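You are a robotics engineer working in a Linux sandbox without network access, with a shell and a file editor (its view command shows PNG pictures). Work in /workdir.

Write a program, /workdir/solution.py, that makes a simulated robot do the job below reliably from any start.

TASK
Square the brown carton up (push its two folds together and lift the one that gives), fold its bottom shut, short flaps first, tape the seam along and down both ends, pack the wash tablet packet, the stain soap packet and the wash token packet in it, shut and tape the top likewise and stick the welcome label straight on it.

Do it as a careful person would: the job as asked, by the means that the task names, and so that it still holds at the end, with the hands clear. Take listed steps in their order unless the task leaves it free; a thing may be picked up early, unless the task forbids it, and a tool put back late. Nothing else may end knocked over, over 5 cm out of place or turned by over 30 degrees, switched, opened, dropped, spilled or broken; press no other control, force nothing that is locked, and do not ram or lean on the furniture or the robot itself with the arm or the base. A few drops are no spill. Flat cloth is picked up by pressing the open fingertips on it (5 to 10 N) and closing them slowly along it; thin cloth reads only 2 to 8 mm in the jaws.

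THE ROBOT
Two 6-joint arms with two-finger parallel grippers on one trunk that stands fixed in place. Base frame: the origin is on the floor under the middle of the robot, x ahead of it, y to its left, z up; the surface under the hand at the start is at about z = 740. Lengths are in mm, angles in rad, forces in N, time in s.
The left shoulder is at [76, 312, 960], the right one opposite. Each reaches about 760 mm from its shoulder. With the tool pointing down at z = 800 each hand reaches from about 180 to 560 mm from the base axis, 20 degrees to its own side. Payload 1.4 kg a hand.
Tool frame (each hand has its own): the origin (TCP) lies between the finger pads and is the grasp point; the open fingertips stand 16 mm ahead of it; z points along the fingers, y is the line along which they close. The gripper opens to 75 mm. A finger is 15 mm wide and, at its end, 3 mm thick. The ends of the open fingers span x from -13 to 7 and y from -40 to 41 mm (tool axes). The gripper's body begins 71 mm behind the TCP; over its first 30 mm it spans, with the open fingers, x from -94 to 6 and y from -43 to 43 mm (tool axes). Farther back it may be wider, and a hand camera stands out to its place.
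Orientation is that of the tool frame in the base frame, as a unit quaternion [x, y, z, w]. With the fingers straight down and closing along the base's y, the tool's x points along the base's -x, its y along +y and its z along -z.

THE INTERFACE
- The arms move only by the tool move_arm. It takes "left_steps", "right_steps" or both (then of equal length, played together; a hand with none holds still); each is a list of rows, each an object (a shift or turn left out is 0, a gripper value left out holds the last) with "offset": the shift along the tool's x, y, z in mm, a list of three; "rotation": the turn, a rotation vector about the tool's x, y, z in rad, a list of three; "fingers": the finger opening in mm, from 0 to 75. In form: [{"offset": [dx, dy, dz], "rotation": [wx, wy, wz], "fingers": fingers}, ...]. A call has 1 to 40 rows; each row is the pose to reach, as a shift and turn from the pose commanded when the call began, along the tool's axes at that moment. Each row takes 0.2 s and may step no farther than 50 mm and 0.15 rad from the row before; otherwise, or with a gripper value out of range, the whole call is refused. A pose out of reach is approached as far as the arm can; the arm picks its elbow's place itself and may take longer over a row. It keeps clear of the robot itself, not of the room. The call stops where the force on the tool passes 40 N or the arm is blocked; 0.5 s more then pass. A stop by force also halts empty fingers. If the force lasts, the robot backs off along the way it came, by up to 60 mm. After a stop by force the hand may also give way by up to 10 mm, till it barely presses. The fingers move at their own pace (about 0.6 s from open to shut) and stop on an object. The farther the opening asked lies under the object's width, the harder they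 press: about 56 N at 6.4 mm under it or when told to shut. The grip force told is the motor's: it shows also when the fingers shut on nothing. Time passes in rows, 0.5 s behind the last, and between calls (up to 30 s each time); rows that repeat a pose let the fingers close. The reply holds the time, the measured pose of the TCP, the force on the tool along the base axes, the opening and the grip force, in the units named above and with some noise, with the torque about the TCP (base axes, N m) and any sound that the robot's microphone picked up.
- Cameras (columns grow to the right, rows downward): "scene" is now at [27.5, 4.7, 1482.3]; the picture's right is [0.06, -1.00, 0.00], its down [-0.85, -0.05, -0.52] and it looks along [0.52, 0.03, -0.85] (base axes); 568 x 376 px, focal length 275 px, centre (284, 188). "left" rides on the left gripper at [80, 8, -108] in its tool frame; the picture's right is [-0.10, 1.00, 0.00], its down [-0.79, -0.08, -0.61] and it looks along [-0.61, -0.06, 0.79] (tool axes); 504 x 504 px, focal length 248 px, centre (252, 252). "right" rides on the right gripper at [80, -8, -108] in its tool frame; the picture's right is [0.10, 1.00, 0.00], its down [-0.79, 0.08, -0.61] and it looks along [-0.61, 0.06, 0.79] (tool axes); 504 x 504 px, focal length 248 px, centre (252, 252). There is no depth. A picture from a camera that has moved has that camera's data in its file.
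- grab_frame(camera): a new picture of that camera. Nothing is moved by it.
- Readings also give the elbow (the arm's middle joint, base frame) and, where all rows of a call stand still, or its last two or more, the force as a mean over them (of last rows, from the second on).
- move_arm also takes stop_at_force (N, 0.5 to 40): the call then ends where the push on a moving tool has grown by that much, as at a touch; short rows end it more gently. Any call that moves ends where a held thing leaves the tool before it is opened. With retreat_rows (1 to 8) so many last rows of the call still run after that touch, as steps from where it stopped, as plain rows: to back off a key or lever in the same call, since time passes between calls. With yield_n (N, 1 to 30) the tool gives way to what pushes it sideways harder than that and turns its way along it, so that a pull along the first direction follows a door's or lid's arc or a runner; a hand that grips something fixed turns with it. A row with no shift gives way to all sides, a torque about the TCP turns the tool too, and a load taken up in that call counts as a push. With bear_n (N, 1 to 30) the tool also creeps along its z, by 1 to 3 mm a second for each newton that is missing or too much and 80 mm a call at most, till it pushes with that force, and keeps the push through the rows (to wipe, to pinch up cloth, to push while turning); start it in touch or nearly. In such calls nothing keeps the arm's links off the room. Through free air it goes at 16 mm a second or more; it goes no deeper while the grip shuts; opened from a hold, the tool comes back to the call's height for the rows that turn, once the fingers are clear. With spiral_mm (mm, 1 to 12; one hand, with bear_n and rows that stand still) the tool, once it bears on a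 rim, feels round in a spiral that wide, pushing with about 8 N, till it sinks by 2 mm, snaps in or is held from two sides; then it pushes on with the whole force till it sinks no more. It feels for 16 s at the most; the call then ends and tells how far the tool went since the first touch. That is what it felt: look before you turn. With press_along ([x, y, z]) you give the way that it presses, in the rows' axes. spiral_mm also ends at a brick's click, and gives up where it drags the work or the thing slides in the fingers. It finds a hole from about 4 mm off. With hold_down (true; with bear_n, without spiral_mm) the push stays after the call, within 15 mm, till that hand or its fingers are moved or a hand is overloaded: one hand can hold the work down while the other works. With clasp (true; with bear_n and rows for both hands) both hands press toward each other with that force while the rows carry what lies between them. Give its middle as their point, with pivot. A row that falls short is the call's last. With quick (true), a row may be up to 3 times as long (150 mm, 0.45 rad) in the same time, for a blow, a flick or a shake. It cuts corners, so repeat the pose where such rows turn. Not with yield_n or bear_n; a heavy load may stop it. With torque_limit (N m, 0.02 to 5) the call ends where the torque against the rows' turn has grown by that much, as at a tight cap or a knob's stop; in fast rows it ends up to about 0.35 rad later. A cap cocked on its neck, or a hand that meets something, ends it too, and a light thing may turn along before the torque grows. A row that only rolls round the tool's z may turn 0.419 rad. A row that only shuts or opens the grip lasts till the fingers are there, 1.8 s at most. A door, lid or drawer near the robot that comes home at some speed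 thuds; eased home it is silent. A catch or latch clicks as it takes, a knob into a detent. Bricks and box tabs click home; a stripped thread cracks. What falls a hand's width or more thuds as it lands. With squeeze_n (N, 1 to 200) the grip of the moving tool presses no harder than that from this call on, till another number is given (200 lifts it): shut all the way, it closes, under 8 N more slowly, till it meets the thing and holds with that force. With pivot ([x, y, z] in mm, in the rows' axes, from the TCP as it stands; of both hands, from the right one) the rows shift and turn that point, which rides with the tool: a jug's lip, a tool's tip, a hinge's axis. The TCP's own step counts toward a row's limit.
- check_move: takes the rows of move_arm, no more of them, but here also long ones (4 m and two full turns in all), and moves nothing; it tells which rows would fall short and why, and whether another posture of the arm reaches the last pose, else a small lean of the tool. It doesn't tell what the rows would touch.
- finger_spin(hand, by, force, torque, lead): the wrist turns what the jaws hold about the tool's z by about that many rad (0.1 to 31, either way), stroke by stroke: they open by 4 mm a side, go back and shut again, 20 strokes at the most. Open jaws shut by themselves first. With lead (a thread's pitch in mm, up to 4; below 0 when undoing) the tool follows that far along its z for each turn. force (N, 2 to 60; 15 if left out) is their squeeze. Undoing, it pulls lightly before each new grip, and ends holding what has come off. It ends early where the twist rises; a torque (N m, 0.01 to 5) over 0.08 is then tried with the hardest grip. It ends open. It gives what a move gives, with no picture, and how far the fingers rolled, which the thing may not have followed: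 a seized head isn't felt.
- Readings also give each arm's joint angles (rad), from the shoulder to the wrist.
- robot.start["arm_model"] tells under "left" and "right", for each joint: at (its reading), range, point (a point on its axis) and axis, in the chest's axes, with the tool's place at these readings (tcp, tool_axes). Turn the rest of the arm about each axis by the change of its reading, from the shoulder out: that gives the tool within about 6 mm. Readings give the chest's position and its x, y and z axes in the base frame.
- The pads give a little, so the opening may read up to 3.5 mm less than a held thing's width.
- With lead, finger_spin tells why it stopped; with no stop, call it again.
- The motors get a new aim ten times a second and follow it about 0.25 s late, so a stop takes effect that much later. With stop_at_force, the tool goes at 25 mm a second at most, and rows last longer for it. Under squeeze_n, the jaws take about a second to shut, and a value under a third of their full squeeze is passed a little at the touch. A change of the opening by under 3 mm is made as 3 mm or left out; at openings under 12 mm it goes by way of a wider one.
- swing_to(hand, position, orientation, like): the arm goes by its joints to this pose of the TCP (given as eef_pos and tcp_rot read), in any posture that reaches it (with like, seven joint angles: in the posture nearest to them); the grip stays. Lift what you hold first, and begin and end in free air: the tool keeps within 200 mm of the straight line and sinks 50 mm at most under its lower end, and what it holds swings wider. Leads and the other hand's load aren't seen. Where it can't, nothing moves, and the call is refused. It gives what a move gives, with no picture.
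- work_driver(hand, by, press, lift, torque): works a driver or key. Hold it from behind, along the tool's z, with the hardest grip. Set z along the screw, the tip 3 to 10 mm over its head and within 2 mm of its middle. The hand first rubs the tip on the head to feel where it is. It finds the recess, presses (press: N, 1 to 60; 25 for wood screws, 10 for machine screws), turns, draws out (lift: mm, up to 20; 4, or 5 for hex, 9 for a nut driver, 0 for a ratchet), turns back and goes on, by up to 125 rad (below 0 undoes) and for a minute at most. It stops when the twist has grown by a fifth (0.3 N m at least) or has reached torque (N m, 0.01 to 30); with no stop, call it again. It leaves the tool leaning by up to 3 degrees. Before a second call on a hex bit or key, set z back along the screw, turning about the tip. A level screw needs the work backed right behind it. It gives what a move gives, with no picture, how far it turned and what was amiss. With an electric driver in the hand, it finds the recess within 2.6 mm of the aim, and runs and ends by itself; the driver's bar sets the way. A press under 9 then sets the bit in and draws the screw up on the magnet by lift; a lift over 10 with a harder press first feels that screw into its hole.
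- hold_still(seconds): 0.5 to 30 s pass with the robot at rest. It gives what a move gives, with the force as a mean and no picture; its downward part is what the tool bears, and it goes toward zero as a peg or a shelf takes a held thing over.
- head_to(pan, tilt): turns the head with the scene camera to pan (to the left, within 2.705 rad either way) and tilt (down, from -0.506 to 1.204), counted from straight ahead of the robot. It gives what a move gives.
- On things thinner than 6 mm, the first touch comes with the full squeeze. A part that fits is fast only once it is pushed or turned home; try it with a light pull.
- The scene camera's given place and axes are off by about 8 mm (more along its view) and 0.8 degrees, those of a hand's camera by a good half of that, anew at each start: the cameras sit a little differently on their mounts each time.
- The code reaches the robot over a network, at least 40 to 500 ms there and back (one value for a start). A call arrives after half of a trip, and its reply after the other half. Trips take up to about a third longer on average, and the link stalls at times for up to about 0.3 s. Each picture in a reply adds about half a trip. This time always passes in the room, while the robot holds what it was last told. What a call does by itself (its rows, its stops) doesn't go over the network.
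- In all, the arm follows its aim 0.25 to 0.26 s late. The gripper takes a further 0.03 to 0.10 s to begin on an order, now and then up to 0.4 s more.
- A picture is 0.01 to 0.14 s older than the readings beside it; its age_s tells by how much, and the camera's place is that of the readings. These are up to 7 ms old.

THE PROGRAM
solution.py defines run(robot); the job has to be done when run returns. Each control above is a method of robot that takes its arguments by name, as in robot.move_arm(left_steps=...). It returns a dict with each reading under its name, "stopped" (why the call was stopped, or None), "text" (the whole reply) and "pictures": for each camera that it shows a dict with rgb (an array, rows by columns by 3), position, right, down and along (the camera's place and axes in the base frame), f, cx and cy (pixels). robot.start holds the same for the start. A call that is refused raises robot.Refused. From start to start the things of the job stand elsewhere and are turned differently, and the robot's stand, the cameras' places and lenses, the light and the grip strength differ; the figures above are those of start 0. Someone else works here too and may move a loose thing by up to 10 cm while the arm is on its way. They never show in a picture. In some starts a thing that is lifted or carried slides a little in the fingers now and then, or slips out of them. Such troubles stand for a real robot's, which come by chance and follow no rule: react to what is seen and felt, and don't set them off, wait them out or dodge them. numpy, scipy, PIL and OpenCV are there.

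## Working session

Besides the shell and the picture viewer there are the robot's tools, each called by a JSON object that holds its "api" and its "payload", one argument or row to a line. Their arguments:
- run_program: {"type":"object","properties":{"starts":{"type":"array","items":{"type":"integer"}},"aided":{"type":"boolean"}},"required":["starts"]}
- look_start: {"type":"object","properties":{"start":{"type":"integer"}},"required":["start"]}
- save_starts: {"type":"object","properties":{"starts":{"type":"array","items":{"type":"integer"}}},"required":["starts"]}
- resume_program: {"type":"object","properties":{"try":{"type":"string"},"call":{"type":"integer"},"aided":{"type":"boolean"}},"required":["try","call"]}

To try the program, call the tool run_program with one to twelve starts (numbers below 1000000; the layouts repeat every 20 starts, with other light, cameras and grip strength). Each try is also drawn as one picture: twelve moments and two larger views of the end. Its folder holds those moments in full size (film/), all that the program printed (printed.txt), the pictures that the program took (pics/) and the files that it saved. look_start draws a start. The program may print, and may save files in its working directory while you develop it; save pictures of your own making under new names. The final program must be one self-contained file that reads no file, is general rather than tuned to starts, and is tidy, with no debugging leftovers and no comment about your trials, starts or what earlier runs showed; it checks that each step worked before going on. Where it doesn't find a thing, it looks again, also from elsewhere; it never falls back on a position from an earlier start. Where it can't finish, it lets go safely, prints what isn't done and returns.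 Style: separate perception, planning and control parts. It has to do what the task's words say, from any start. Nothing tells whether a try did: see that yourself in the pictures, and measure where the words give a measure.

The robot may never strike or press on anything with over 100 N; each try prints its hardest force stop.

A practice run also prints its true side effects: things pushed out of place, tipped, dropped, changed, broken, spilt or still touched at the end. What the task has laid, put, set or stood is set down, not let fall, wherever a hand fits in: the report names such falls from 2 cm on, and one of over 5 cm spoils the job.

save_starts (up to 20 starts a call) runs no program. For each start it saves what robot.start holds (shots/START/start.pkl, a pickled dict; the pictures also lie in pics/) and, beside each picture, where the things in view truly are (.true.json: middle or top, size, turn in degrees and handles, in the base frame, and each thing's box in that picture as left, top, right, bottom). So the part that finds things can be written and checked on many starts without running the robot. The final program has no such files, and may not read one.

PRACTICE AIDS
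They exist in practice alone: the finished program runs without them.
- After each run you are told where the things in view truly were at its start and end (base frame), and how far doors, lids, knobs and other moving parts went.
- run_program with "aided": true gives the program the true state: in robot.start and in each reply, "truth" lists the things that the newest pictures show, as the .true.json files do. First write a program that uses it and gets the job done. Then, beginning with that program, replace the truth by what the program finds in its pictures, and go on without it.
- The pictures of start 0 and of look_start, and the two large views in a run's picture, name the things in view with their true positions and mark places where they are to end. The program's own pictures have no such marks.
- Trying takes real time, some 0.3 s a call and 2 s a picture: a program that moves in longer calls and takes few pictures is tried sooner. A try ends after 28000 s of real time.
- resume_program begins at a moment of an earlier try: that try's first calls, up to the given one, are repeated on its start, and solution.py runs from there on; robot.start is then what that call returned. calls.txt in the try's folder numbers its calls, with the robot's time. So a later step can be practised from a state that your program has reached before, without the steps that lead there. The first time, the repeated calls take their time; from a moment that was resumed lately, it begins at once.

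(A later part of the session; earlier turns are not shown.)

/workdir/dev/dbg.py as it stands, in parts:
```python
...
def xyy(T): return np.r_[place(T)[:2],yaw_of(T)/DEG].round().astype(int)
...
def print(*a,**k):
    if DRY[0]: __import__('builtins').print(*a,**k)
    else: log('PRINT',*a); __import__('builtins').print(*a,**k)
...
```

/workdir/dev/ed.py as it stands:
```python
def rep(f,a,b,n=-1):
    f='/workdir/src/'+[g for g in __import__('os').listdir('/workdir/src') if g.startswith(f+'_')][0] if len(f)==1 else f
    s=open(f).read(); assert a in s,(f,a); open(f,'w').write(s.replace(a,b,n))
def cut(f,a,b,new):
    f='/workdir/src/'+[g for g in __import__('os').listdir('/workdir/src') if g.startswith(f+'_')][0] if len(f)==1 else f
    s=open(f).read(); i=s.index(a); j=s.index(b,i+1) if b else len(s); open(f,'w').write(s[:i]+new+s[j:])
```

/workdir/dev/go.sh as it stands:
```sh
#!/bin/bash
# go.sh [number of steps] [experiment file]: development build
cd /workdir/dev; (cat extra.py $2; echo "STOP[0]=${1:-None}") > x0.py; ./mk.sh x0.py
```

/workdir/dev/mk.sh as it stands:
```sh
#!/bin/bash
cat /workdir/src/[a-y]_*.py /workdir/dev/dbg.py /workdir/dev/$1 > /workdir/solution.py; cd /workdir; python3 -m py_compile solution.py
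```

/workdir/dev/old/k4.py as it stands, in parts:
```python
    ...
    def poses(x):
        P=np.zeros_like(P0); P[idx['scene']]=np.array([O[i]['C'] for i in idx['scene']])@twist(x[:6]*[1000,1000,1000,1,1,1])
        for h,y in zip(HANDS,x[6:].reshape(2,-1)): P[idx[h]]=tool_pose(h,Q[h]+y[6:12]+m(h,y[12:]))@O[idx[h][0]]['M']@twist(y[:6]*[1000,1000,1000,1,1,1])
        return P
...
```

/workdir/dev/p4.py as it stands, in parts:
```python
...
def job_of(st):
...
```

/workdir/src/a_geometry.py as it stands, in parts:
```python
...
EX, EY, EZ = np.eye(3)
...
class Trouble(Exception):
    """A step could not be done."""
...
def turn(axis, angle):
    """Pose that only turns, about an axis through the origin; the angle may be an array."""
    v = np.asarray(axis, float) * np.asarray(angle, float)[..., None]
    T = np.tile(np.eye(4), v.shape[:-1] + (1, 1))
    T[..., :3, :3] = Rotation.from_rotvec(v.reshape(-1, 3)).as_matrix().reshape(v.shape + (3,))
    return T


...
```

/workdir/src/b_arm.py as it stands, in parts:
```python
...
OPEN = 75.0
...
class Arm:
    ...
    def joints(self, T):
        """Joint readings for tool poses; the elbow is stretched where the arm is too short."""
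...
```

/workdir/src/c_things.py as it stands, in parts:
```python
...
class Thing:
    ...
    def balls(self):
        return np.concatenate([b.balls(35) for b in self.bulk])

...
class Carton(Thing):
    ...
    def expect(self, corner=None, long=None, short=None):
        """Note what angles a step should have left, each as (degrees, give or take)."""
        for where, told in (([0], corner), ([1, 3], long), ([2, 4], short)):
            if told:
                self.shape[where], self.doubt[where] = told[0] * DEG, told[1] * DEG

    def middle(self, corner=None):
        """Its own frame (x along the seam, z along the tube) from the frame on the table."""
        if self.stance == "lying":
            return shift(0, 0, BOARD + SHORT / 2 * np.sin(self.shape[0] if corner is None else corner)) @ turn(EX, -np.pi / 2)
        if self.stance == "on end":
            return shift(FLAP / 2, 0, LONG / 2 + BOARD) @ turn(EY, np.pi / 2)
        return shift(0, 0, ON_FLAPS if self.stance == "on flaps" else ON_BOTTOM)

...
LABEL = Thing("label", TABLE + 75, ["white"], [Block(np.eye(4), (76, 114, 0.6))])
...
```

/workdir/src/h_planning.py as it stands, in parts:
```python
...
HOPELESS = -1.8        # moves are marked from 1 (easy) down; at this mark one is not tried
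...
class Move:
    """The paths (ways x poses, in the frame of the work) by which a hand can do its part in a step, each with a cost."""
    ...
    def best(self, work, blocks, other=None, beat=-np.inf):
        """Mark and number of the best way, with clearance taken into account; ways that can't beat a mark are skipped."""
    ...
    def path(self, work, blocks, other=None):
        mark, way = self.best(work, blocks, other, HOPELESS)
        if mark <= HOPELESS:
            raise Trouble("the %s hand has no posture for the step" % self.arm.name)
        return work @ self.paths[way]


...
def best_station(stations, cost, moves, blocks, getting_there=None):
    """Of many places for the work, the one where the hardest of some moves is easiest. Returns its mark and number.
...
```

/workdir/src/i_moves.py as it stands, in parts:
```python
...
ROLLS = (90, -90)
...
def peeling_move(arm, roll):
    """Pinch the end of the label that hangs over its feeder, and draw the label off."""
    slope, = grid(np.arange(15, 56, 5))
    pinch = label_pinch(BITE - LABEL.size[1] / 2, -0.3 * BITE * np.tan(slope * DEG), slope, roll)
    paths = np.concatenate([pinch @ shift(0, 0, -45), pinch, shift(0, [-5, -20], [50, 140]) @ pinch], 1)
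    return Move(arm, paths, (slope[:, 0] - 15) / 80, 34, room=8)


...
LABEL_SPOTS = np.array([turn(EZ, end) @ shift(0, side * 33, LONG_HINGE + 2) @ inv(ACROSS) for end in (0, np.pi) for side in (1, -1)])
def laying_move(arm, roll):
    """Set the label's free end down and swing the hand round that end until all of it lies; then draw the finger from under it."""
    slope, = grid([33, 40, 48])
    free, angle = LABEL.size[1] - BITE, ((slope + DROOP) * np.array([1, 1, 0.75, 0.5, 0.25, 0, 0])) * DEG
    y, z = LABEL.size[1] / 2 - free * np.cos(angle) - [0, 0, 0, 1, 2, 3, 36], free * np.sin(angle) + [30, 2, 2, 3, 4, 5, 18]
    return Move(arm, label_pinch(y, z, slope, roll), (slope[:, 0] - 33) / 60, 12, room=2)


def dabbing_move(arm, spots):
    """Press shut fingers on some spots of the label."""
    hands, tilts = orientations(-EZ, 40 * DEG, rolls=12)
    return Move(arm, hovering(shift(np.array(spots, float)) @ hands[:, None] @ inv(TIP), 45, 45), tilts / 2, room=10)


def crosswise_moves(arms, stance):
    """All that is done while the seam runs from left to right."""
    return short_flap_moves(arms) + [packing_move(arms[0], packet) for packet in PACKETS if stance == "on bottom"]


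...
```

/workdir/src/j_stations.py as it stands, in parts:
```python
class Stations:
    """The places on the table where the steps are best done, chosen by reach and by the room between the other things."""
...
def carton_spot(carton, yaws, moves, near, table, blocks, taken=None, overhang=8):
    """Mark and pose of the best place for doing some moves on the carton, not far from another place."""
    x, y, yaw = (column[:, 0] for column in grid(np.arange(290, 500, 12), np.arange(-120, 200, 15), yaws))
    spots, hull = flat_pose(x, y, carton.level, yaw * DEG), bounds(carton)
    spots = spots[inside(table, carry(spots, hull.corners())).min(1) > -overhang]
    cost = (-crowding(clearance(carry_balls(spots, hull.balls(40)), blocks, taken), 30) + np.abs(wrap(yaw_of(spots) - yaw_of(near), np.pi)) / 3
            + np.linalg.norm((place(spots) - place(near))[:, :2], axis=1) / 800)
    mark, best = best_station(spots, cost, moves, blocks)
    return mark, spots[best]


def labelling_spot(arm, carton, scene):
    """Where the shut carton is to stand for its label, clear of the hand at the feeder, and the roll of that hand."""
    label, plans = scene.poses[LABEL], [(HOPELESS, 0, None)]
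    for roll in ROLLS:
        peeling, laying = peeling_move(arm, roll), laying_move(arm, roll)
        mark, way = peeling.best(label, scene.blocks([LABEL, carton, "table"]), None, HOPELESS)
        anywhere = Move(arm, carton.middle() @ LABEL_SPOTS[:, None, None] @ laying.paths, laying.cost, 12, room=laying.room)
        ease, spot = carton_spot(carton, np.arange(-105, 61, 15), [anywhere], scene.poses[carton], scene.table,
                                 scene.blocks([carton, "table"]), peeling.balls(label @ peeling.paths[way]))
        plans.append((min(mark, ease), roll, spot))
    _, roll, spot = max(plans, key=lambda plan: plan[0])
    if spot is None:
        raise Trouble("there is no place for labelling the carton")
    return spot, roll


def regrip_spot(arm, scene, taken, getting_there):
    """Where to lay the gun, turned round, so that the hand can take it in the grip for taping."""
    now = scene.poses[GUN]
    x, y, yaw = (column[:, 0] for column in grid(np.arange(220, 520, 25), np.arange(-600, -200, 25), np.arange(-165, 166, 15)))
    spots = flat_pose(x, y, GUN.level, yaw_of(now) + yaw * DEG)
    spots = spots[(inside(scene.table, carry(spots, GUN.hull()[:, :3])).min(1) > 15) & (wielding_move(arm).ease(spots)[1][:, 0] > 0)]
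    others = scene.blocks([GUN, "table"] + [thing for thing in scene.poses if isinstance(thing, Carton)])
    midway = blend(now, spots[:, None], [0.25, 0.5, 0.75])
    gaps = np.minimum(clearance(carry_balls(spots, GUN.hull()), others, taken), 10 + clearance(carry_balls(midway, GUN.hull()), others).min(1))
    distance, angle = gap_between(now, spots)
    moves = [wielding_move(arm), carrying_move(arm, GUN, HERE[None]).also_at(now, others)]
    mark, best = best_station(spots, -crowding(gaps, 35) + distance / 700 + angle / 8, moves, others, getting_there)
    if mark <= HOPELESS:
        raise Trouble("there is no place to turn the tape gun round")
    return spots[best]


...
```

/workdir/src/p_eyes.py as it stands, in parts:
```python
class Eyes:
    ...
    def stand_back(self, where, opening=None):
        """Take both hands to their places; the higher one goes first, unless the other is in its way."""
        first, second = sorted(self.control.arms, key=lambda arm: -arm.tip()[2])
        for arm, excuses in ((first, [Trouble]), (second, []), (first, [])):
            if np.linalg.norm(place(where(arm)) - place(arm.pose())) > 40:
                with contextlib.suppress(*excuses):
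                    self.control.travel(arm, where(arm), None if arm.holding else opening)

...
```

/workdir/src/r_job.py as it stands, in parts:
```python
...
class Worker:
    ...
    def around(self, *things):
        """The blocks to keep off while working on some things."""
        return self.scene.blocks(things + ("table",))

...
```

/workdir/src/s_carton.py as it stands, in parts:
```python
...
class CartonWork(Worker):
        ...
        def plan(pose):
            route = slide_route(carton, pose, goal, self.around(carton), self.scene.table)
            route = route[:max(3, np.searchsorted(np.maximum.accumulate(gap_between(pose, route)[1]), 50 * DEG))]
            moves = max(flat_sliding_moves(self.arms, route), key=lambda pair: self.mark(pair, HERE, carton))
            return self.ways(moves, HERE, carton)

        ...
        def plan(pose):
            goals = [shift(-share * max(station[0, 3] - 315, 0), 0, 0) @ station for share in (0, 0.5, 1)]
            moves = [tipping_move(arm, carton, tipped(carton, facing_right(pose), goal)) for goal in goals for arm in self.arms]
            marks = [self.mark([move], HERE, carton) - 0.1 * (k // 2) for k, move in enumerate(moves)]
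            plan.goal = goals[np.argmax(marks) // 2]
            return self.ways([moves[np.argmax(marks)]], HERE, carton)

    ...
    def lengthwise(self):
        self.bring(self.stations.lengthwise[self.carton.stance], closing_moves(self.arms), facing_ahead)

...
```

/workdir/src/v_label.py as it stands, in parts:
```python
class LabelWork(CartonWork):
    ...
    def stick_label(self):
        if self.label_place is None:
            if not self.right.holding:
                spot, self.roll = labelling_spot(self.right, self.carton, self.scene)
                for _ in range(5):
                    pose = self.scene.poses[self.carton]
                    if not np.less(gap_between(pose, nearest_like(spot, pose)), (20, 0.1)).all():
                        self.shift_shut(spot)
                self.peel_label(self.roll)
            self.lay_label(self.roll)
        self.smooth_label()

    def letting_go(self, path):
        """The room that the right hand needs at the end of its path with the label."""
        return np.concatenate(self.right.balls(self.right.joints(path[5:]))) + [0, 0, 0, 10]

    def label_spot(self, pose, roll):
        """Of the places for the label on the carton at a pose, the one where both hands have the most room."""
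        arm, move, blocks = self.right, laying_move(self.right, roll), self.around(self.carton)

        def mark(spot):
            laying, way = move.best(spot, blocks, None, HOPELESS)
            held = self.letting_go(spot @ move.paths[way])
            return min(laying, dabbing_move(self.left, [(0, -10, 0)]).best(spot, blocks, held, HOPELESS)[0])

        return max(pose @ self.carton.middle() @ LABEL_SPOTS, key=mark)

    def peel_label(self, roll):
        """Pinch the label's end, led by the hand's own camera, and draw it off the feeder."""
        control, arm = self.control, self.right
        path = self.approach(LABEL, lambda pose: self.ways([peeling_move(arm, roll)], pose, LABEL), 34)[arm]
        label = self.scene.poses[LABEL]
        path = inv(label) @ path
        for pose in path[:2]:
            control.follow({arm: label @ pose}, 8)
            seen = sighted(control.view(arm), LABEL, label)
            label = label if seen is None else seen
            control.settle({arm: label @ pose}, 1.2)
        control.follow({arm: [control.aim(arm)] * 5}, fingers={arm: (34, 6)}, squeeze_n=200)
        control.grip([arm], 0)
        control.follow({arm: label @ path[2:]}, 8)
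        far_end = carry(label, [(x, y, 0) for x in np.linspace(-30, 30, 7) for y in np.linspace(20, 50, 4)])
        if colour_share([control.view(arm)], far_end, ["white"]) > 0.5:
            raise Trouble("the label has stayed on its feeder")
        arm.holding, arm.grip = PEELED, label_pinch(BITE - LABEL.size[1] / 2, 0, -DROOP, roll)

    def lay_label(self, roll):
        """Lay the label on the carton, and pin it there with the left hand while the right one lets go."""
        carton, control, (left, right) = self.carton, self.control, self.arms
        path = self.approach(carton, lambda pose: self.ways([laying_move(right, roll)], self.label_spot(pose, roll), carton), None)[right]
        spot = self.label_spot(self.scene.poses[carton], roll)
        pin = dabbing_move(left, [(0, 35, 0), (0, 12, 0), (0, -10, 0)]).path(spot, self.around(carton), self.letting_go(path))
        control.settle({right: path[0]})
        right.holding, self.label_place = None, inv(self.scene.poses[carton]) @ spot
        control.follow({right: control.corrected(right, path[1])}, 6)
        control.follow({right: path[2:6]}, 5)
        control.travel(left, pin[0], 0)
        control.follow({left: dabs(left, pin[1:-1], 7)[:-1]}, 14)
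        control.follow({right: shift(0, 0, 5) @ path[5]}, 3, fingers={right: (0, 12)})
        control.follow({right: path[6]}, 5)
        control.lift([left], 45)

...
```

```bash
cd /workdir/dev; python3 - <<'E'
from ed import *
cut('j','def labelling_spot(','def regrip_spot(','''def label_spot(arms, box, roll, blocks):
    """Mark and pose of that place for the label, on a carton with its middle at a pose, where both hands have the most room."""
    laying, pinning = laying_move(arms[1], roll), pinning_move(arms[0])

    def mark(spot):
        ease, way = laying.best(spot, blocks, None, HOPELESS)
        return ease if ease <= HOPELESS else min(ease, pinning.best(spot, blocks, letting_go(arms[1], spot @ laying.paths[way]), HOPELESS)[0])

    marks = [mark(spot) for spot in box @ LABEL_SPOTS]
    return max(marks), box @ LABEL_SPOTS[np.argmax(marks)]


def labelling_spot(arms, carton, scene):
    """Where the shut carton is to stand for its label, clear of the hand at the feeder, and the roll of that hand."""
    arm, label, blocks, plans = arms[1], scene.poses[LABEL], scene.blocks([carton, "table"]), [(HOPELESS, 0, None)]
    for roll in ROLLS:
        peeling, laying = peeling_move(arm, roll), laying_move(arm, roll)
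        mark, way = peeling.best(label, scene.blocks([LABEL, carton, "table"]), None, HOPELESS)
        anywhere = Move(arm, carton.middle() @ LABEL_SPOTS[:, None, None] @ laying.paths, laying.cost, 12, room=laying.room)
        for yaw in (15, 30, 45, 60, -75, -90, -105):
            ease, spot = carton_spot(carton, [yaw], [anywhere], scene.poses[carton], scene.table, blocks, peeling.balls(label @ peeling.paths[way]))
            if min(mark, ease) > max(plans, key=lambda plan: plan[0])[0]:
                room = min(label_spot(arms, box, roll, blocks)[0] for box in spot @ turn(EZ, np.array([-0.1, 0.1])) @ carton.middle())
                plans.append((min(mark, ease) + min(room + 0.3, 0), roll, spot))
    _, roll, spot = max(plans, key=lambda plan: plan[0])
    if spot is None:
        raise Trouble("there is no place for labelling the carton")
    return spot, roll


''')
rep('j',"    hull = bounds" if False else "    mark, best = best_station(spots, cost, moves, blocks)\n    return mark, spots[best]","    mark, best = best_station(spots, cost, moves, blocks)\n    return mark, spots[best]")
rep('i','''def crosswise_moves(''','''def pinning_move(arm):
    """Press the label down from its free end up to the fingers that hold it."""
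    return dabbing_move(arm, [(0, 35, 0), (0, 12, 0), (0, -10, 0)])


def letting_go(arm, path):
    """The room that a hand needs at the end of its path with the label."""
    return np.concatenate(arm.balls(arm.joints(path[5:]))) + [0, 0, 0, 12]


def crosswise_moves(''')
cut('v','    def letting_go(','    def peel_label(','''    def label_spot(self, pose, roll):
        return label_spot(self.arms, pose @ self.carton.middle(), roll, self.around(self.carton))[1]

''')
rep('v',"labelling_spot(self.right,","labelling_spot(self.arms,")
rep('v',"dabbing_move(left, [(0, 35, 0), (0, 12, 0), (0, -10, 0)]).path(spot, self.around(carton), self.letting_go(path))","pinning_move(left).path(spot, self.around(carton), letting_go(right, path))")
E
./go.sh; cat > t_lb.py <<'E'
import sys; sys.argv=['x']; __name__='x'
exec(open('p4.py').read())
for st in map(int,os.environ['S'].split()):
    try: J=job_of(st)
    except FileNotFoundError: print(st,'no data'); continue
    J.eyes.stand_back(rest_pose,OPEN)
    c=J.carton; J.stations=Stations(J.scene,J.arms,c)
    c.stance='on bottom'; c.expect(corner=(90,1),long=(90,1),short=(90,1)); J.scene.poses[c]=J.stations.lengthwise['on bottom']
    for p in PACKETS: J.scene.poses.pop(p,None)
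    t0=time.time(); spot,roll=labelling_spot(J.arms,c,J.scene); t0=time.time()-t0
    print(st,'label',xyy(J.scene.poses[LABEL]),xyy(J.stations.lengthwise['on bottom']),xyy(spot),roll,'%.2f'%label_spot(J.arms,spot@c.middle(),roll,J.around(c))[0],'peel',['%.2f'%peeling_move(J.right,r).best(J.scene.poses[LABEL],J.around(c,LABEL))[0] for r in ROLLS],'%.0fs'%t0,flush=True)
E
export OMP_NUM_THREADS=1 OPENBLAS_NUM_THREADS=1; time (S="19 1 2 4 5 6 7 8 9 21" python3 t_lb.py 2>&1 | tail -12 & S="10 11 12 13 14 15 16 17 18" python3 t_lb.py 2>&1 | tail -12; wait); ls k
```

```text
19 label [ 473 -215 -101] [410  90 -20] [410  90  15] -90 -0.74 peel ['0.18', '0.94'] 17s
1 no data
2 no data
4 no data
5 no data
6 no data
7 no data
8 label [ 584 -233  -90] [434  90 -20] [434  90 -75] 90 -0.57 peel ['0.88', '0.88'] 14s
9 no data
21 no data
10 label [ 578 -384  -89] [434  90 -20] [434  90 -75] 90 -0.57 peel ['0.90', '0.88'] 18s
11 label [ 367 -320  -85] [434  90 -20] [434  90 -90] 90 -0.57 peel ['0.21', '-0.14'] 11s
12 label [ 547 -221  -81] [386 150 -10] [386 150  15] -90 -0.74 peel ['0.74', '0.88'] 20s
13 label [ 618 -340  -84] [434  90 -20] [434  90 -75] 90 -0.57 peel ['0.94', '0.88'] 12s
14 label [ 552 -360  -91] [434  90 -20] [434  90 -75] 90 -0.57 peel ['0.88', '0.81'] 14s
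15 label [ 533 -383  -90] [434  90 -20] [434  90 -75] 90 -0.57 peel ['0.88', '0.75'] 14s
16 label [ 447 -305  -96] [434  90 -20] [434  90 -90] 90 -0.57 peel ['0.50', '0.56'] 15s
17 label [ 602 -171  -67] [434  90 -20] [434  90 -75] 90 -0.57 peel ['0.94', '0.88'] 14s
18 no data
0.pkl
1.pkl
12.pkl
2.pkl
3.pkl
4.pkl
5.pkl
6.pkl
7.pkl
8.pkl
9.pkl
plan0.pkl
plan12.pkl
plan3.pkl
plan8.pkl
real	3m52.034s
user	4m46.771s
sys	0m2.468s
```

```bash
cd /workdir; cat src/b_arm.py src/m_control.py
```

```text
# ======================================================================================================================
# Models: the arms
# ======================================================================================================================

DOWN = turn(EY, np.pi)
TIP = shift(0, 0, 16)                       # the fingertips in the tool frame
WRIST = np.array([-44, 0, -166.3])          # where the last two axes meet, in the tool frame
UPPER_ARM, FOREARM, FOREARM_BEND, WRIST_LINK = 264.0, np.hypot(245, 60), np.arctan2(60, 245), 74.0
JOINT_LOW = np.array([-2.583, -1.536, 0.035, -1.536, 0.035, -2.059])
JOINT_HIGH = np.array([3.019, 2.059, 3.054, 1.536, 3.107, 2.059])
JOINT_STIFFNESS = np.array([80, 80, 80, 10, 10, 10]) * 1000.0      # N mm / rad
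OPEN = 75.0
NOTHING = np.zeros((0, 4))


def joint_margin(q):
    """How far (rad) a posture is from the joints' stops, from stretching the elbow and from folding the hand to the arm."""
    return np.min([np.minimum(q - JOINT_LOW, JOINT_HIGH - q).min(-1), (q[..., 2] - FOREARM_BEND - 0.25) / 2,
                   3.7 - q[..., 2] - q[..., 3]], 0)


def within_limits(q, margin=0.02):
    q = np.clip(q, JOINT_LOW + margin, JOINT_HIGH - margin)
    q[..., 2] = np.maximum(q[..., 2], FOREARM_BEND + 0.15 + 3 * margin)
    return q


def finger_balls(opening):
    """Points on the two wedge-shaped fingers, in the tool frame."""
    level, back, thick = [-45, -42, -32, -27, -20, -5, 16], [-98, -98, -68, -58, -45, -28, -7], [36, 34, 28, 25, 20, 10, 3]
    rows = []
    for z in (16, 8, 0, -8, -17, -26, -34, -42):
        x0, t = np.interp(z, level, back), np.interp(z, level, thick)
        for x in np.linspace(x0, 7, int((7 - x0) / 20) + 2):
            rows += [(x, s * (opening / 2 + y), z, 0) for s in (-1, 1) for y in ((0, t) if opening > 8 else (t,))]
    return np.array(rows)


class Arm:
    """One arm: where its links lie for given joint readings, and what is known of its present state."""
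    holding, grip = None, HERE      # the thing in its fingers, and the tool's pose in that thing's frame

    def __init__(self, name):
        self.name, self.side = name, 1 if name == "left" else -1
        self.base, self.zero = shift(60, 300 * self.side, 960), np.zeros(6)     # zero: true joint angles less readings
        self.camera = np.eye(4)                                                 # the hand's camera in the tool frame
        self.q, self.width, self.other = np.zeros(6), OPEN, None

    def links(self, q):
        """Frames at the six joints and at the TCP."""
        s, q = self.side, np.moveaxis(q + self.zero, -1, 0)
        steps = [self.base @ turn(EZ, -s * q[0]), shift(20, 0, 0) @ turn(EY, q[1]),
                 shift(0, 0, UPPER_ARM) @ turn(EY, q[2] - np.pi / 2), shift(245, 0, 60) @ turn(EY, q[3] - np.pi / 2),
                 shift(0, 0, -WRIST_LINK) @ turn(EX, s * (q[4] - np.pi / 2)), turn(EZ, s * q[5]), DOWN @ shift(-WRIST)]
        return list(itertools.accumulate(steps, np.matmul))

    def pose(self, q=None):
        return self.links(self.q if q is None else q)[-1]

    def tip(self):
        return place(self.pose() @ TIP)

    def joints(self, T):
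        """Joint readings for tool poses; the elbow is stretched where the arm is too short."""
        T = inv(self.base) @ T
        w = carry(T, WRIST)
        azimuth = np.arctan2(w[..., 1], w[..., 0])
        R = turn(EZ, -azimuth) @ T @ DOWN
        sway = np.arcsin(np.clip(-R[..., 1, 2], -1, 1))
        pitch, roll = np.arctan2(R[..., 0, 2], R[..., 2, 2]), np.arctan2(R[..., 1, 0], R[..., 1, 1])
        out = np.hypot(w[..., 0], w[..., 1]) - 20 + WRIST_LINK * np.sin(pitch)
        up = w[..., 2] + WRIST_LINK * np.cos(pitch)
        bend = np.arccos(np.clip((out ** 2 + up ** 2 - UPPER_ARM ** 2 - FOREARM ** 2) / (2 * UPPER_ARM * FOREARM), -1, 1))
        shoulder = np.arctan2(out, up) - np.arctan2(FOREARM * np.sin(bend), UPPER_ARM + FOREARM * np.cos(bend))
        elbow, s = bend + FOREARM_BEND, self.side
        return np.stack([-s * azimuth, shoulder, elbow, wrap(pitch + np.pi - shoulder - elbow),
                         s * sway + np.pi / 2, s * roll], -1) - self.zero

    def emptied(self):
        """Whether what it should hold has slipped out of its fingers."""
        return self.holding is not None and self.width < self.holding.width - 7

    def margin(self, T):
        return joint_margin(self.joints(T))

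    def strain(self, q, force, at):
        """By how much the soft joints give while the tool point `at` exerts the force."""
        links, s = self.links(q), self.side
        axes = np.stack([L[..., :3, :3] @ a for L, a in zip(links, [-s * EZ, EY, EY, EY, s * EX, s * EZ])], -2)
        levers = carry(links[6], at)[..., None, :] - np.stack([place(L) for L in links[:6]], -2)
        return np.sum(axes * np.cross(levers, np.asarray(force, float)[..., None, :]), -1) / JOINT_STIFFNESS

    def sag(self, q):
        """By how much the joints give under the weight of what the hand holds."""
        return self.strain(q, self.holding.weight * EZ, place(inv(self.grip))) if self.holding else 0.0

    def pressing(self, T, force, at=place(TIP)):
        """The command under which the arm rests at T while its tool point `at` exerts the force."""
        q = self.joints(T)
        return self.pose(q + self.strain(q, force, at))

    def hand_balls(self, opening=None, load=None):
        """Fingers, rack, motor, camera and load as rows of x, y, z, radius in the tool frame."""
        opening = self.width if opening is None else opening
        if load is None:
            load = carry_balls(inv(self.grip), self.holding.hull()) if self.holding else NOTHING
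        half = 31 + 0.375 * opening
        rack = [(x, y, -58, 16) for x in np.linspace(-82, -9, 4) for y in np.linspace(-half, half, 5)]
        body = [(x, y, -86, 16) for x in (-78, -44, -10) for y in (-26, 0, 26)]
        motor = [(-44, 0, z, 31) for z in np.linspace(-100, -170, 4)]
        camera = [(x, 8 * self.side, z, r) for x, z, r in ((84, -120, 22), (56, -112, 14), (32, -104, 14), (10, -100, 14))]
        return np.r_[finger_balls(opening), rack + body + motor + camera, load]

    def balls(self, q=None, hand=None):
        """Hand, wrist, forearm and upper arm in a posture, as balls in the base frame."""
        links = self.links(self.q if q is None else q)
        upper = np.array([(0, 0, z, 40) for z in (165, 215)], float)
        forearm = np.array([(x, 0, 60 * min(1, x / 70), 36) for x in (0, 60, 120, 180, 245)])
        wrist = np.array([(0, 0, 0, 42), (35, 0, -40, 34), (50, 0, -74, 33), (78, 0, -74, 33)], float)
        return np.concatenate([carry_balls(links[6], self.hand_balls() if hand is None else hand),
                               carry_balls(links[3], wrist), carry_balls(links[2], forearm), carry_balls(links[1], upper)], -2)

    def hiding(self):
        """Balls that cover all of the arm that may be in a camera's way."""
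        links, balls = self.links(self.q), self.balls()
        upper = np.array([(0, 0, z, 44) for z in np.linspace(-20, UPPER_ARM, 8)])
        fore = np.array([(x, 0, 60 * min(1, x / 70), 40) for x in (30, 90, 150, 210)])
        balls[:, 3] = np.maximum(balls[:, 3] + 4, 11)
        return np.r_[balls, carry_balls(links[1], upper), carry_balls(links[2], fore)]


# ======================================================================================================================
# Control
# ======================================================================================================================


def in_rows(paths, step, spin):
    """Cut paths of equal length into rows no longer than a step and a spin."""
    gaps = [gap_between(path[:-1], path[1:]) for path in paths.values()]
    time = np.r_[0, np.cumsum(np.max([np.maximum(d / step, a / spin) for d, a in gaps], 0) + 1e-6)]
    long = np.flatnonzero(np.diff(time) > 1)
    corners = np.unique(np.r_[0, long, long + 1, len(time) - 1])
    ticks = np.concatenate([np.linspace(time[a], time[b], int(np.ceil(time[b] - time[a])) + 1)[1:]
                            for a, b in zip(corners, corners[1:])])
    at = np.interp(ticks, time, np.arange(len(time)))
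    leg = np.minimum(at.astype(int), len(time) - 2)
    return {arm: blend(path[leg], path[leg + 1], at - leg) for arm, path in paths.items()}


class Control:
    """Moves the two arms and takes pictures. Poses are true ones; the robot is told them in its own terms."""

    def __init__(self, robot, scene):
        self.robot, self.scene = robot, scene
        self.left, self.right = self.arms = Arm("left"), Arm("right")
        self.left.other, self.right.other = self.right, self.left
        self.nominal = {arm: Arm(arm.name) for arm in self.arms}    # the arms as the robot believes them to be
        self.scene_camera = None                                    # its true pose, once that is known
        self.unsure = set(self.arms)                                # arms whose command is known only roughly
        self.halted, self.sounds = None, []
        self.note(robot.start)
        self.told = {arm: self.read_joints(arm) for arm in self.arms}       # the postures last commanded
        for arm, nominal in self.nominal.items():
            arm.camera = nominal.camera = inv(nominal.pose(self.told[arm])) @ told_pose(robot.start["pictures"][arm.name])

    def note(self, reply):
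        self.reply = reply
        self.sounds += [str(value) for key, value in reply.items() if "heard" in key or "sound" in key]
        for arm in self.arms:
            arm.q, arm.width = self.read_joints(arm), reply[arm.name + "_width"]

    def read_joints(self, arm):
        T = shift(self.reply[arm.name + "_eef_pos"])
        T[:3, :3] = Rotation.from_quat(self.reply[arm.name + "_tcp_rot"]).as_matrix()
        return self.nominal[arm].joints(T)

    def meant(self, arm):
        """The posture that the last command should give in free air."""
        return self.told[arm] - arm.sag(self.told[arm])

    def aim(self, arm):
        return arm.pose(self.meant(arm))

    def view(self, arm=None):
        """A new picture of a hand's camera, or of the scene camera."""
        name = arm.name if arm else "scene"
        picture = self.robot.grab_frame(camera=name)["pictures"][name]
        pose = told_pose(picture) if self.scene_camera is None else self.scene_camera
        if arm:
            arm.q = self.nominal[arm].joints(told_pose(picture) @ inv(self.nominal[arm].camera))
            pose = arm.pose() @ arm.camera
        return View(picture, pose, np.concatenate([a.hiding() for a in self.arms]))

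    def play(self, rows, fingers=None, **options):
        """Send rows of poses ({arm: poses}, of equal length). Returns how many were done before any halt.

        `fingers` gives for an arm an opening, or a first and a last one.
        """
        postures = {arm: arm.joints(poses) for arm, poses in rows.items()}
        postures = {arm: within_limits(q + arm.sag(q)) for arm, q in postures.items()}
        count = len(next(iter(rows.values())))
        for first in range(0, count, 40):
            steps = {}
            for arm, q in postures.items():
                relative = inv(self.nominal[arm].pose(self.told[arm])) @ self.nominal[arm].pose(q[first:first + 40])
                steps[arm.name + "_steps"] = [dict(offset=p.tolist(), rotation=w.tolist())
                                              for p, w in zip(place(relative), rotvec(relative))]
                if fingers and arm in fingers:
                    ramp = np.linspace(*np.broadcast_to(fingers[arm], 2), count + 1)[1 + first:]
                    for row, opening in zip(steps[arm.name + "_steps"], ramp):
                        row["fingers"] = float(min(opening, OPEN))
            strain = {arm: self.told[arm] - arm.q for arm in rows}
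            try:
                self.note(self.robot.move_arm(**steps, **options))
            except self.robot.Refused as refusal:
                raise Trouble("a move was refused: %s" % refusal) from None
            self.halted = self.reply["stopped"] or next(("%s: %s" % item for item in self.reply.items() if "out of reach" in item[0]), None)
            if self.reply["stopped"]:
                self.told.update({arm: arm.q for arm in rows})
            elif self.halted:
                self.told.update({arm: arm.q + strain[arm] for arm in rows})
                self.unsure |= set(rows)
            if self.halted:
                return first + int(re.findall(r"row (\d+)", self.halted + " row 1")[0]) - 1
            self.told.update({arm: q[first:first + 40][-1] for arm, q in postures.items()})
        return count

    def follow(self, paths, step=20.0, spin=0.1, fingers=None, **options):
        """Go straight from pose to pose ({arm: pose or poses}), the hands in step with each other."""
        for _ in range(8):
            rows = in_rows({arm: np.r_[self.aim(arm)[None], np.reshape(path, (-1, 4, 4))] for arm, path in paths.items()}, step, spin)
            done = self.play(rows, fingers, **options)
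            if not self.halted or "stop_at_force" in options:
                return
            if "left the tool" not in self.halted or any(arm.holding for arm in paths):
                break
            paths = {arm: poses[done:] for arm, poses in rows.items()}      # empty fingers that brush card can seem to lose it
            fingers = fingers and {arm: np.ravel(opening)[-1] for arm, opening in fingers.items()}
        raise Trouble("a move ended early: " + self.halted)

    def grip(self, arms, opening, **options):
        self.play({arm: self.aim(arm)[None] for arm in arms}, dict.fromkeys(arms, opening), **options)

    def lift(self, arms, by=50.0):
        """Stop pressing and go straight up."""
        self.follow({arm: shift(0, 0, np.array([6, by])) @ arm.pose() for arm in arms}, 12)

    def ease_off(self, arm, fingers=None):
        """Stop pressing and draw a hand back a little, as far as that can be done."""
        back = shift(0, 0, 20) @ arm.pose() @ shift(0, 0, -25)
        self.play(in_rows({arm: np.array([self.aim(arm), arm.pose()])}, 10, 0.1), fingers)
        self.play(in_rows({arm: np.array([self.aim(arm), back])}, 10, 0.1))

    def restate(self, arm):
        """Tell a hand in free air its pose outright, if a call that fell short has left its command in doubt."""
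        if arm in self.unsure:
            q = within_limits(self.told[arm], 0.05)
            self.told[arm], T = q, self.nominal[arm].pose(q)
            with contextlib.suppress(self.robot.Refused):
                self.note(self.robot.swing_to(hand=arm.name, position=place(T).tolist(), like=np.insert(q, 2, 0).tolist(),
                                              orientation=Rotation.from_matrix(T[:3, :3]).as_quat().tolist()))
                self.unsure.discard(arm)

    def travel(self, arm, goal, opening=None, without=(), step=40.0):
        """Bring a hand to a pose through free air, round whatever is in the way."""
        q = arm.joints(goal)
        if joint_margin(q) < -0.02:
            raise Trouble("a place is out of the %s hand's reach" % arm.name)
        hand = arm.hand_balls() if opening is None else np.r_[arm.hand_balls(max(opening, arm.width)), finger_balls(min(opening, arm.width))]
        for room in (22, 35, 50):
            self.restate(arm)
            way = route(arm, arm.q, q, hand, self.scene.blocks(without), arm.other.hiding(), room)
            postures = [np.linspace(a, b, int(np.abs(b - a).max() / 0.05) + 2)[1:] for a, b in zip(way, way[1:])]
            try:
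                return self.follow({arm: arm.pose(np.concatenate(postures))}, step, 0.13 * step / 40, None if opening is None else {arm: opening})
            except Trouble:
                if room == 50 or "out of reach" not in (self.halted or ""):
                    raise

    def corrected(self, arm, goal, gain=1.0):
        """The command that should bring a hand to a pose under the load that it bears now."""
        return arm.pose(within_limits(self.meant(arm) + gain * (arm.joints(goal) - arm.q)))

    def settle(self, goals, within=1.5):
        """Take up the sag and friction of the joints, so that the hands reach the given poses."""
        for _ in range(3):
            if all(np.linalg.norm(place(T @ TIP) - arm.tip()) < within for arm, T in goals.items()):
                break
            self.follow({arm: self.corrected(arm, T) for arm, T in goals.items()})


class Contact:
    """Leads a tool point from pose to pose while it bears on something, and learns what the stiffness model misses."""

    def __init__(self, arm, point=place(TIP)):
        self.arm, self.point = arm, point
        self.trim, self.goal, self.normal = np.zeros(6), None, None

    def at(self):
        return carry(self.arm.pose(), self.point)

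    def command(self, goal, force=np.zeros(3)):
        arm, q = self.arm, self.arm.joints(goal)
        self.goal, self.normal = goal, unit(force + 1e-9) * np.any(force)
        return arm.pose(q + arm.strain(q, force, self.point) + self.trim)

    def learn(self, gain=0.6):
        """Trim the next commands by what the last one has missed, except in the direction of the force."""
        along = self.normal * ((self.at() - carry(self.goal, self.point)) @ self.normal)
        self.trim = np.clip(self.trim + gain * (self.arm.joints(shift(along) @ self.goal) - self.arm.q), -0.12, 0.12)
```

```bash
cd /workdir/dev; python3 - <<'E'
from ed import *
rep('i',"""    return np.concatenate(arm.balls(arm.joints(path[5:]))) + [0, 0, 0, 12]
""","""    balls = np.concatenate(arm.balls(arm.joints(path[5:])))
    balls[:, 3] += np.where(balls[:, 3] > 0, 25, 5)
    return balls
""")
rep('j',"min(room + 0.3, 0)","min(room + 0.2, 0)")
E
./go.sh; export OMP_NUM_THREADS=1 OPENBLAS_NUM_THREADS=1; time (S="19 8 10 11" python3 t_lb.py 2>&1 | tail -12 & S="12 13 16 17" python3 t_lb.py 2>&1 | tail -12; wait)
```

```text
19 label [ 473 -215 -101] [410  90 -20] [410  90  15] -90 0.56 peel ['0.18', '0.94'] 4s
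8 label [ 584 -233  -90] [434  90 -20] [434  90  15] -90 0.33 peel ['0.88', '0.88'] 3s
10 label [ 578 -384  -89] [434  90 -20] [434  90  15] -90 0.33 peel ['0.90', '0.88'] 3s
11 label [ 367 -320  -85] [434  90 -20] [482 -15  15] 90 0.53 peel ['0.21', '-0.14'] 2s
12 label [ 547 -221  -81] [386 150 -10] [386 150  15] -90 0.56 peel ['0.74', '0.88'] 7s
13 label [ 618 -340  -84] [434  90 -20] [434  90  15] -90 0.33 peel ['0.94', '0.88'] 4s
16 label [ 447 -305  -96] [434  90 -20] [434  90  15] -90 0.33 peel ['0.50', '0.56'] 3s
17 label [ 602 -171  -67] [434  90 -20] [434  90  15] -90 0.33 peel ['0.94', '0.88'] 4s
real	1m11.356s
user	2m16.941s
sys	0m2.302s
```

{"api": "run_program", "payload": {
  "starts": [18,19,21,20],
  "aided": true
}}

```text
start 18: the program ran to its end; ended at 1332 s after 804 calls; force stops 0; side effects: none; picture: runs/099_start18/film.png
truly, at the start (base frame, mm): brown carton middle [416.0, 54.0, 742.0], turned -64.0 degrees; wash tablet packet middle [472.0, 404.0, 758.0], turned 29.0 degrees; brown carton inside top [376.0, 35.0, 818.0], turned -64.0 degrees; stain soap packet middle [348.0, 387.0, 755.0], turned -90.0 degrees; wash token packet middle [355.0, 242.0, 755.0], turned 94.0 degrees; welcome label middle [584.0, -263.0, 815.0], turned -73.0 degrees; brown carton left bottom flap middle [324.0, 49.0, 748.0], turned to 0.0 degrees (shut 90.0, open 0.0); brown carton front bottom flap middle [336.0, 15.0, 742.0], turned to 0.0 degrees (shut 90.0, open 0.0); brown carton left wall middle [401.0, 86.0, 748.0], turned to 2.0 degrees (shut 90.0, open 0.0); brown carton back bottom flap middle [402.0, -119.0, 751.0], turned to 0.0 degrees (shut 90.0, open 0.0); brown carton back wall middle [481.0, -81.0, 751.0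], turned to 178.0 degrees (shut 90.0, open 0.0); brown carton left top flap middle [477.0, 123.0, 748.0], turned to 0.0 degrees (shut 90.0, open 0.0); brown carton front top flap middle [496.0, 93.0, 742.0], turned to 0.0 degrees (shut 90.0, open 0.0); brown carton back top flap middle [561.0, -42.0, 751.0], turned to 0.0 degrees (shut 90.0, open 0.0)
truly, at the end (base frame, mm): welcome label middle [390.0, 126.0, 845.0], turned -86.0 degrees; red tape gun middle [521.0, -476.0, 769.0], turned -27.0 degrees; brown carton back top flap middle [390.0, 133.0, 843.0], turned to 90.2 degrees (shut 90.0, open 0.0); brown carton back wall middle [387.0, 171.0, 792.0], turned to 92.6 degrees (shut 90.0, open 0.0); brown carton right top flap middle [322.0, 91.0, 839.0], turned to 90.6 degrees (shut 90.0, open 0.0); label feeder middle [608.0, -255.0, 777.0], turned -73.0 degrees
truly, parts that move: brown carton left bottom flap turns from 90 (shut) to 0 (open) degrees: 0 at the start, 0 to 166.4 on the way, 89.7 at the end; brown carton front bottom flap turns from 90 (shut) to 0 (open) degrees: 0 at the start, 0 to 90.4 on the way, 90.1 at the end; brown carton left wall turns from 90 (shut) to 0 (open) degrees: 2 at the start, 2 to 135 on the way, 87.4 at the end; brown carton back bottom flap turns from 90 (shut) to 0 (open) degrees: 0 at the start, -4.3 to 90.4 on the way, 90 at the end; brown carton back wall turns from 90 (shut) to 0 (open) degrees: 178 at the start, 45 to 178 on the way, 92.6 at the end; brown carton left top flap turns from 90 (shut) to 0 (open) degrees: 0 at the start, 0 to 163.2 on the way, 90.2 at the end; brown carton front top flap turns from 90 (shut) to 0 (open) degrees: 0 at the start, -2.4 to 90.3 on the way, 90 at the end; brown carton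 back top flap turns from 90 (shut) to 0 (open) degrees: 0 at the start, -2.2 to 90.3 on the way, 90.2 at the end
Trouble (fold the top shut): a long flap has not stayed bent.
Done.

start 19: the program ran to its end; ended at 1903 s after 993 calls; force stops 0; side effects: none; picture: runs/099_start19/film.png
truly, at the start (base frame, mm): brown carton middle [286.0, 103.0, 742.0], turned -73.0 degrees; wash tablet packet middle [508.0, 314.0, 758.0], turned -95.0 degrees; brown carton inside top [243.0, 90.0, 818.0], turned -73.0 degrees; stain soap packet middle [339.0, 452.0, 755.0], turned 150.0 degrees; wash token packet middle [400.0, 327.0, 755.0], turned -4.0 degrees; welcome label middle [490.0, -211.0, 815.0], turned -100.0 degrees; brown carton back wall middle [330.0, -40.0, 751.0], turned to 178.0 degrees (shut 90.0, open 0.0); brown carton back bottom flap middle [246.0, -66.0, 751.0], turned to 0.0 degrees (shut 90.0, open 0.0); brown carton front bottom flap middle [201.0, 77.0, 742.0], turned to 0.0 degrees (shut 90.0, open 0.0); brown carton left wall middle [276.0, 137.0, 748.0], turned to 2.0 degrees (shut 90.0, open 0.0); brown carton left bottom flap middle [194.0, 112.0, 748.0], turned to 0.0 degrees (shut 90.0, open 0.0); brown carton back top flap middle [415.0, -13.0, 751.0], turned to 0.0 degrees (shut 90.0, open 0.0); brown carton front top flap middle [371.0, 130.0, 742.0], turned to 0.0 degrees (shut 90.0, open 0.0); brown carton left top flap middle [357.0, 162.0, 748.0], turned to 0.0 degrees (shut 90.0, open 0.0); label feeder middle [515.0, -216.0, 777.0], turned -100.0 degrees; leaflet middle [684.0, 102.0, 873.0], turned -88.0 degrees
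truly, at the end (base frame, mm): brown carton middle [401.0, 137.0, 792.0], turned 9.0 degrees; welcome label middle [490.0, -211.0, 815.0], turned -100.0 degrees; red tape gun middle [354.0, -408.0, 769.0], turned 12.0 degrees; label feeder middle [515.0, -216.0, 777.0], turned -100.0 degrees; brown carton front top flap middle [407.0, 99.0, 843.0], turned to 90.3 degrees (shut 90.0, open 0.0)
truly, parts that move: brown carton back wall turns from 90 (shut) to 0 (open) degrees: 178 at the start, 45 to 178 on the way, 92.6 at the end; brown carton back bottom flap turns from 90 (shut) to 0 (open) degrees: 0 at the start, -4.4 to 90.4 on the way, 90 at the end; brown carton front bottom flap turns from 90 (shut) to 0 (open) degrees: 0 at the start, 0 to 90.4 on the way, 90 at the end; brown carton left wall turns from 90 (shut) to 0 (open) degrees: 2 at the start, 2 to 135 on the way, 87.4 at the end; brown carton left bottom flap turns from 90 (shut) to 0 (open) degrees: 0 at the start, -0.1 to 168.2 on the way, 89.7 at the end; brown carton back top flap turns from 90 (shut) to 0 (open) degrees: 0 at the start, -2.8 to 90.3 on the way, 90.2 at the end; brown carton front top flap turns from 90 (shut) to 0 (open) degrees: 0 at the start, -45.6 to 90.4 on the way, 90.3 at the end; brown carton left top flap turns from 90 (shut) to 0 (open) degrees: 0 at the start, -7.4 to 166.1 on the way, 91.8 at the end
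Trouble (turn the carton over): the carton does not turn over.
Trouble (turn the carton over): the carton does not turn over.
Trouble (stick the label on): the label has stayed on its feeder.
Trouble (stick the label on): the label has stayed on its feeder.
Trouble (stick the label on): the label has stayed on its feeder.
Trouble (stick the label on): the label has stayed on its feeder.
Not done: stick the label on

start 21: the program ran to its end; ended at 1348 s after 788 calls; force stops 0; side effects: none; picture: runs/099_start21/film.png
truly, at the start (base frame, mm): brown carton middle [287.0, 55.0, 742.0], turned -76.0 degrees; wash tablet packet middle [471.0, 342.0, 758.0], turned 126.0 degrees; brown carton inside top [244.0, 44.0, 818.0], turned -76.0 degrees; stain soap packet middle [250.0, 331.0, 755.0], turned -26.0 degrees; wash token packet middle [440.0, 140.0, 755.0], turned 70.0 degrees; welcome label middle [464.0, -340.0, 815.0], turned -85.0 degrees; brown carton back wall middle [324.0, -90.0, 751.0], turned to 178.0 degrees (shut 90.0, open 0.0); brown carton back top flap middle [410.0, -68.0, 751.0], turned to 0.0 degrees (shut 90.0, open 0.0); brown carton back bottom flap middle [238.0, -112.0, 751.0], turned to 0.0 degrees (shut 90.0, open 0.0); brown carton left top flap middle [360.0, 110.0, 748.0], turned to 0.0 degrees (shut 90.0, open 0.0); brown carton front top flap middle [373.0, 77.0, 742.0], turned to 0.0 degrees (shut 90.0, open 0.0); brown carton front bottom flap middle [201.0, 33.0, 742.0], turned to 0.0 degrees (shut 90.0, open 0.0); brown carton left wall middle [278.0, 89.0, 748.0], turned to 2.0 degrees (shut 90.0, open 0.0); brown carton left bottom flap middle [196.0, 68.0, 748.0], turned to 0.0 degrees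 (shut 90.0, open 0.0); label feeder middle [490.0, -338.0, 777.0], turned -85.0 degrees; leaflet middle [664.0, 40.0, 873.0], turned -94.0 degrees
truly, at the end (base frame, mm): welcome label middle [425.0, 35.0, 845.0], turned -58.0 degrees; label feeder middle [490.0, -338.0, 777.0], turned -85.0 degrees; red tape gun middle [433.0, -517.0, 769.0], turned -7.0 degrees; brown carton back top flap middle [379.0, 98.0, 843.0], turned to 90.2 degrees (shut 90.0, open 0.0); brown carton left top flap middle [466.0, 105.0, 839.0], turned to 90.0 degrees (shut 90.0, open 0.0); brown carton back wall middle [359.0, 131.0, 792.0], turned to 92.6 degrees (shut 90.0, open 0.0)
truly, parts that move: brown carton back wall turns from 90 (shut) to 0 (open) degrees: 178 at the start, 50.3 to 178 on the way, 92.6 at the end; brown carton back top flap turns from 90 (shut) to 0 (open) degrees: 0 at the start, -2.4 to 90.4 on the way, 90.2 at the end; brown carton back bottom flap turns from 90 (shut) to 0 (open) degrees: 0 at the start, -3.4 to 90.4 on the way, 90 at the end; brown carton left top flap turns from 90 (shut) to 0 (open) degrees: 0 at the start, 0 to 162.4 on the way, 90 at the end; brown carton front top flap turns from 90 (shut) to 0 (open) degrees: 0 at the start, -2.2 to 90.3 on the way, 90.1 at the end; brown carton front bottom flap turns from 90 (shut) to 0 (open) degrees: 0 at the start, 0 to 90.4 on the way, 90 at the end; brown carton left wall turns from 90 (shut) to 0 (open) degrees: 2 at the start, 2 to 129.7 on the way, 87.4 at the end; brown carton left bottom flap turns from 90 (shut) to 0 (open) degrees: 0 at the start, -0.4 to 169.1 on the way, 89.7 at the end
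Done.

start 20: the program ran to its end; ended at 1696 s after 859 calls; force stops 0; side effects: none; picture: runs/099_start20/film.png
truly, at the start (base frame, mm): brown carton middle [422.0, -38.0, 742.0], turned 7.0 degrees; wash tablet packet middle [613.0, 256.0, 758.0], turned -152.0 degrees; brown carton inside top [427.0, -82.0, 818.0], turned 7.0 degrees; stain soap packet middle [381.0, 224.0, 755.0], turned -80.0 degrees; wash token packet middle [487.0, 267.0, 755.0], turned -64.0 degrees; welcome label middle [566.0, -255.0, 815.0], turned -84.0 degrees; brown carton left bottom flap middle [396.0, -126.0, 748.0], turned to 0.0 degrees (shut 90.0, open 0.0); brown carton left wall middle [387.0, -42.0, 748.0], turned to 2.0 degrees (shut 90.0, open 0.0); brown carton front bottom flap middle [432.0, -126.0, 742.0], turned to 0.0 degrees (shut 90.0, open 0.0); brown carton left top flap middle [377.0, 42.0, 748.0], turned to 0.0 degrees (shut 90.0, open 0.0); brown carton front top flap middle [412.0, 50.0, 742.0], turned to 0.0 degrees (shut 90.0, open 0.0); brown carton back bottom flap middle [581.0, -109.0, 751.0], turned to 0.0 degrees (shut 90.0, open 0.0); brown carton back wall middle [571.0, -21.0, 751.0], turned to 178.0 degrees (shut 90.0, open 0.0); label feeder middle [592.0, -252.0, 777.0], turned -84.0 degrees; brown carton back top flap middle [560.0, 67.0, 751.0], turned to 0.0 degrees (shut 90.0, open 0.0); brown carton right top flap middle [596.0, 67.0, 744.0], turned to -0.0 degrees (shut 90.0, open 0.0)
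truly, at the end (base frame, mm): brown carton middle [470.0, 74.0, 792.0], turned -72.0 degrees; welcome label middle [379.0, 39.0, 845.0], turned 17.0 degrees; red tape gun middle [425.0, -509.0, 769.0], turned -6.0 degrees; brown carton left top flap middle [376.0, 117.0, 836.0], turned to 94.8 degrees (shut 90.0, open 0.0); brown carton left wall middle [363.0, 153.0, 792.0], turned to 87.4 degrees (shut 90.0, open 0.0); label feeder middle [592.0, -252.0, 777.0], turned -84.0 degrees
truly, parts that move: brown carton left bottom flap turns from 90 (shut) to 0 (open) degrees: 0 at the start, -0.6 to 164.1 on the way, 89.8 at the end; brown carton left wall turns from 90 (shut) to 0 (open) degrees: 2 at the start, 2 to 135 on the way, 87.4 at the end; brown carton front bottom flap turns from 90 (shut) to 0 (open) degrees: 0 at the start, -0.8 to 90.4 on the way, 90 at the end; brown carton left top flap turns from 90 (shut) to 0 (open) degrees: 0 at the start, 0 to 162.9 on the way, 94.8 at the end; brown carton front top flap turns from 90 (shut) to 0 (open) degrees: 0 at the start, -2.3 to 90.5 on the way, 90.3 at the end; brown carton back bottom flap turns from 90 (shut) to 0 (open) degrees: 0 at the start, -2.6 to 90.4 on the way, 90 at the end; brown carton back wall turns from 90 (shut) to 0 (open) degrees: 178 at the start, 45 to 178 on the way, 92.6 at the end; brown carton back top flap turns from 90 (shut) to 0 (open) degrees: 0 at the start, -2.8 to 90.4 on the way, 90.2 at the end
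Trouble (stick the label on): a move ended early: stopped in row 7 (right hand): the arm was blocked (hand on something outside); the commanded pose is now the measured one.
Done.
```

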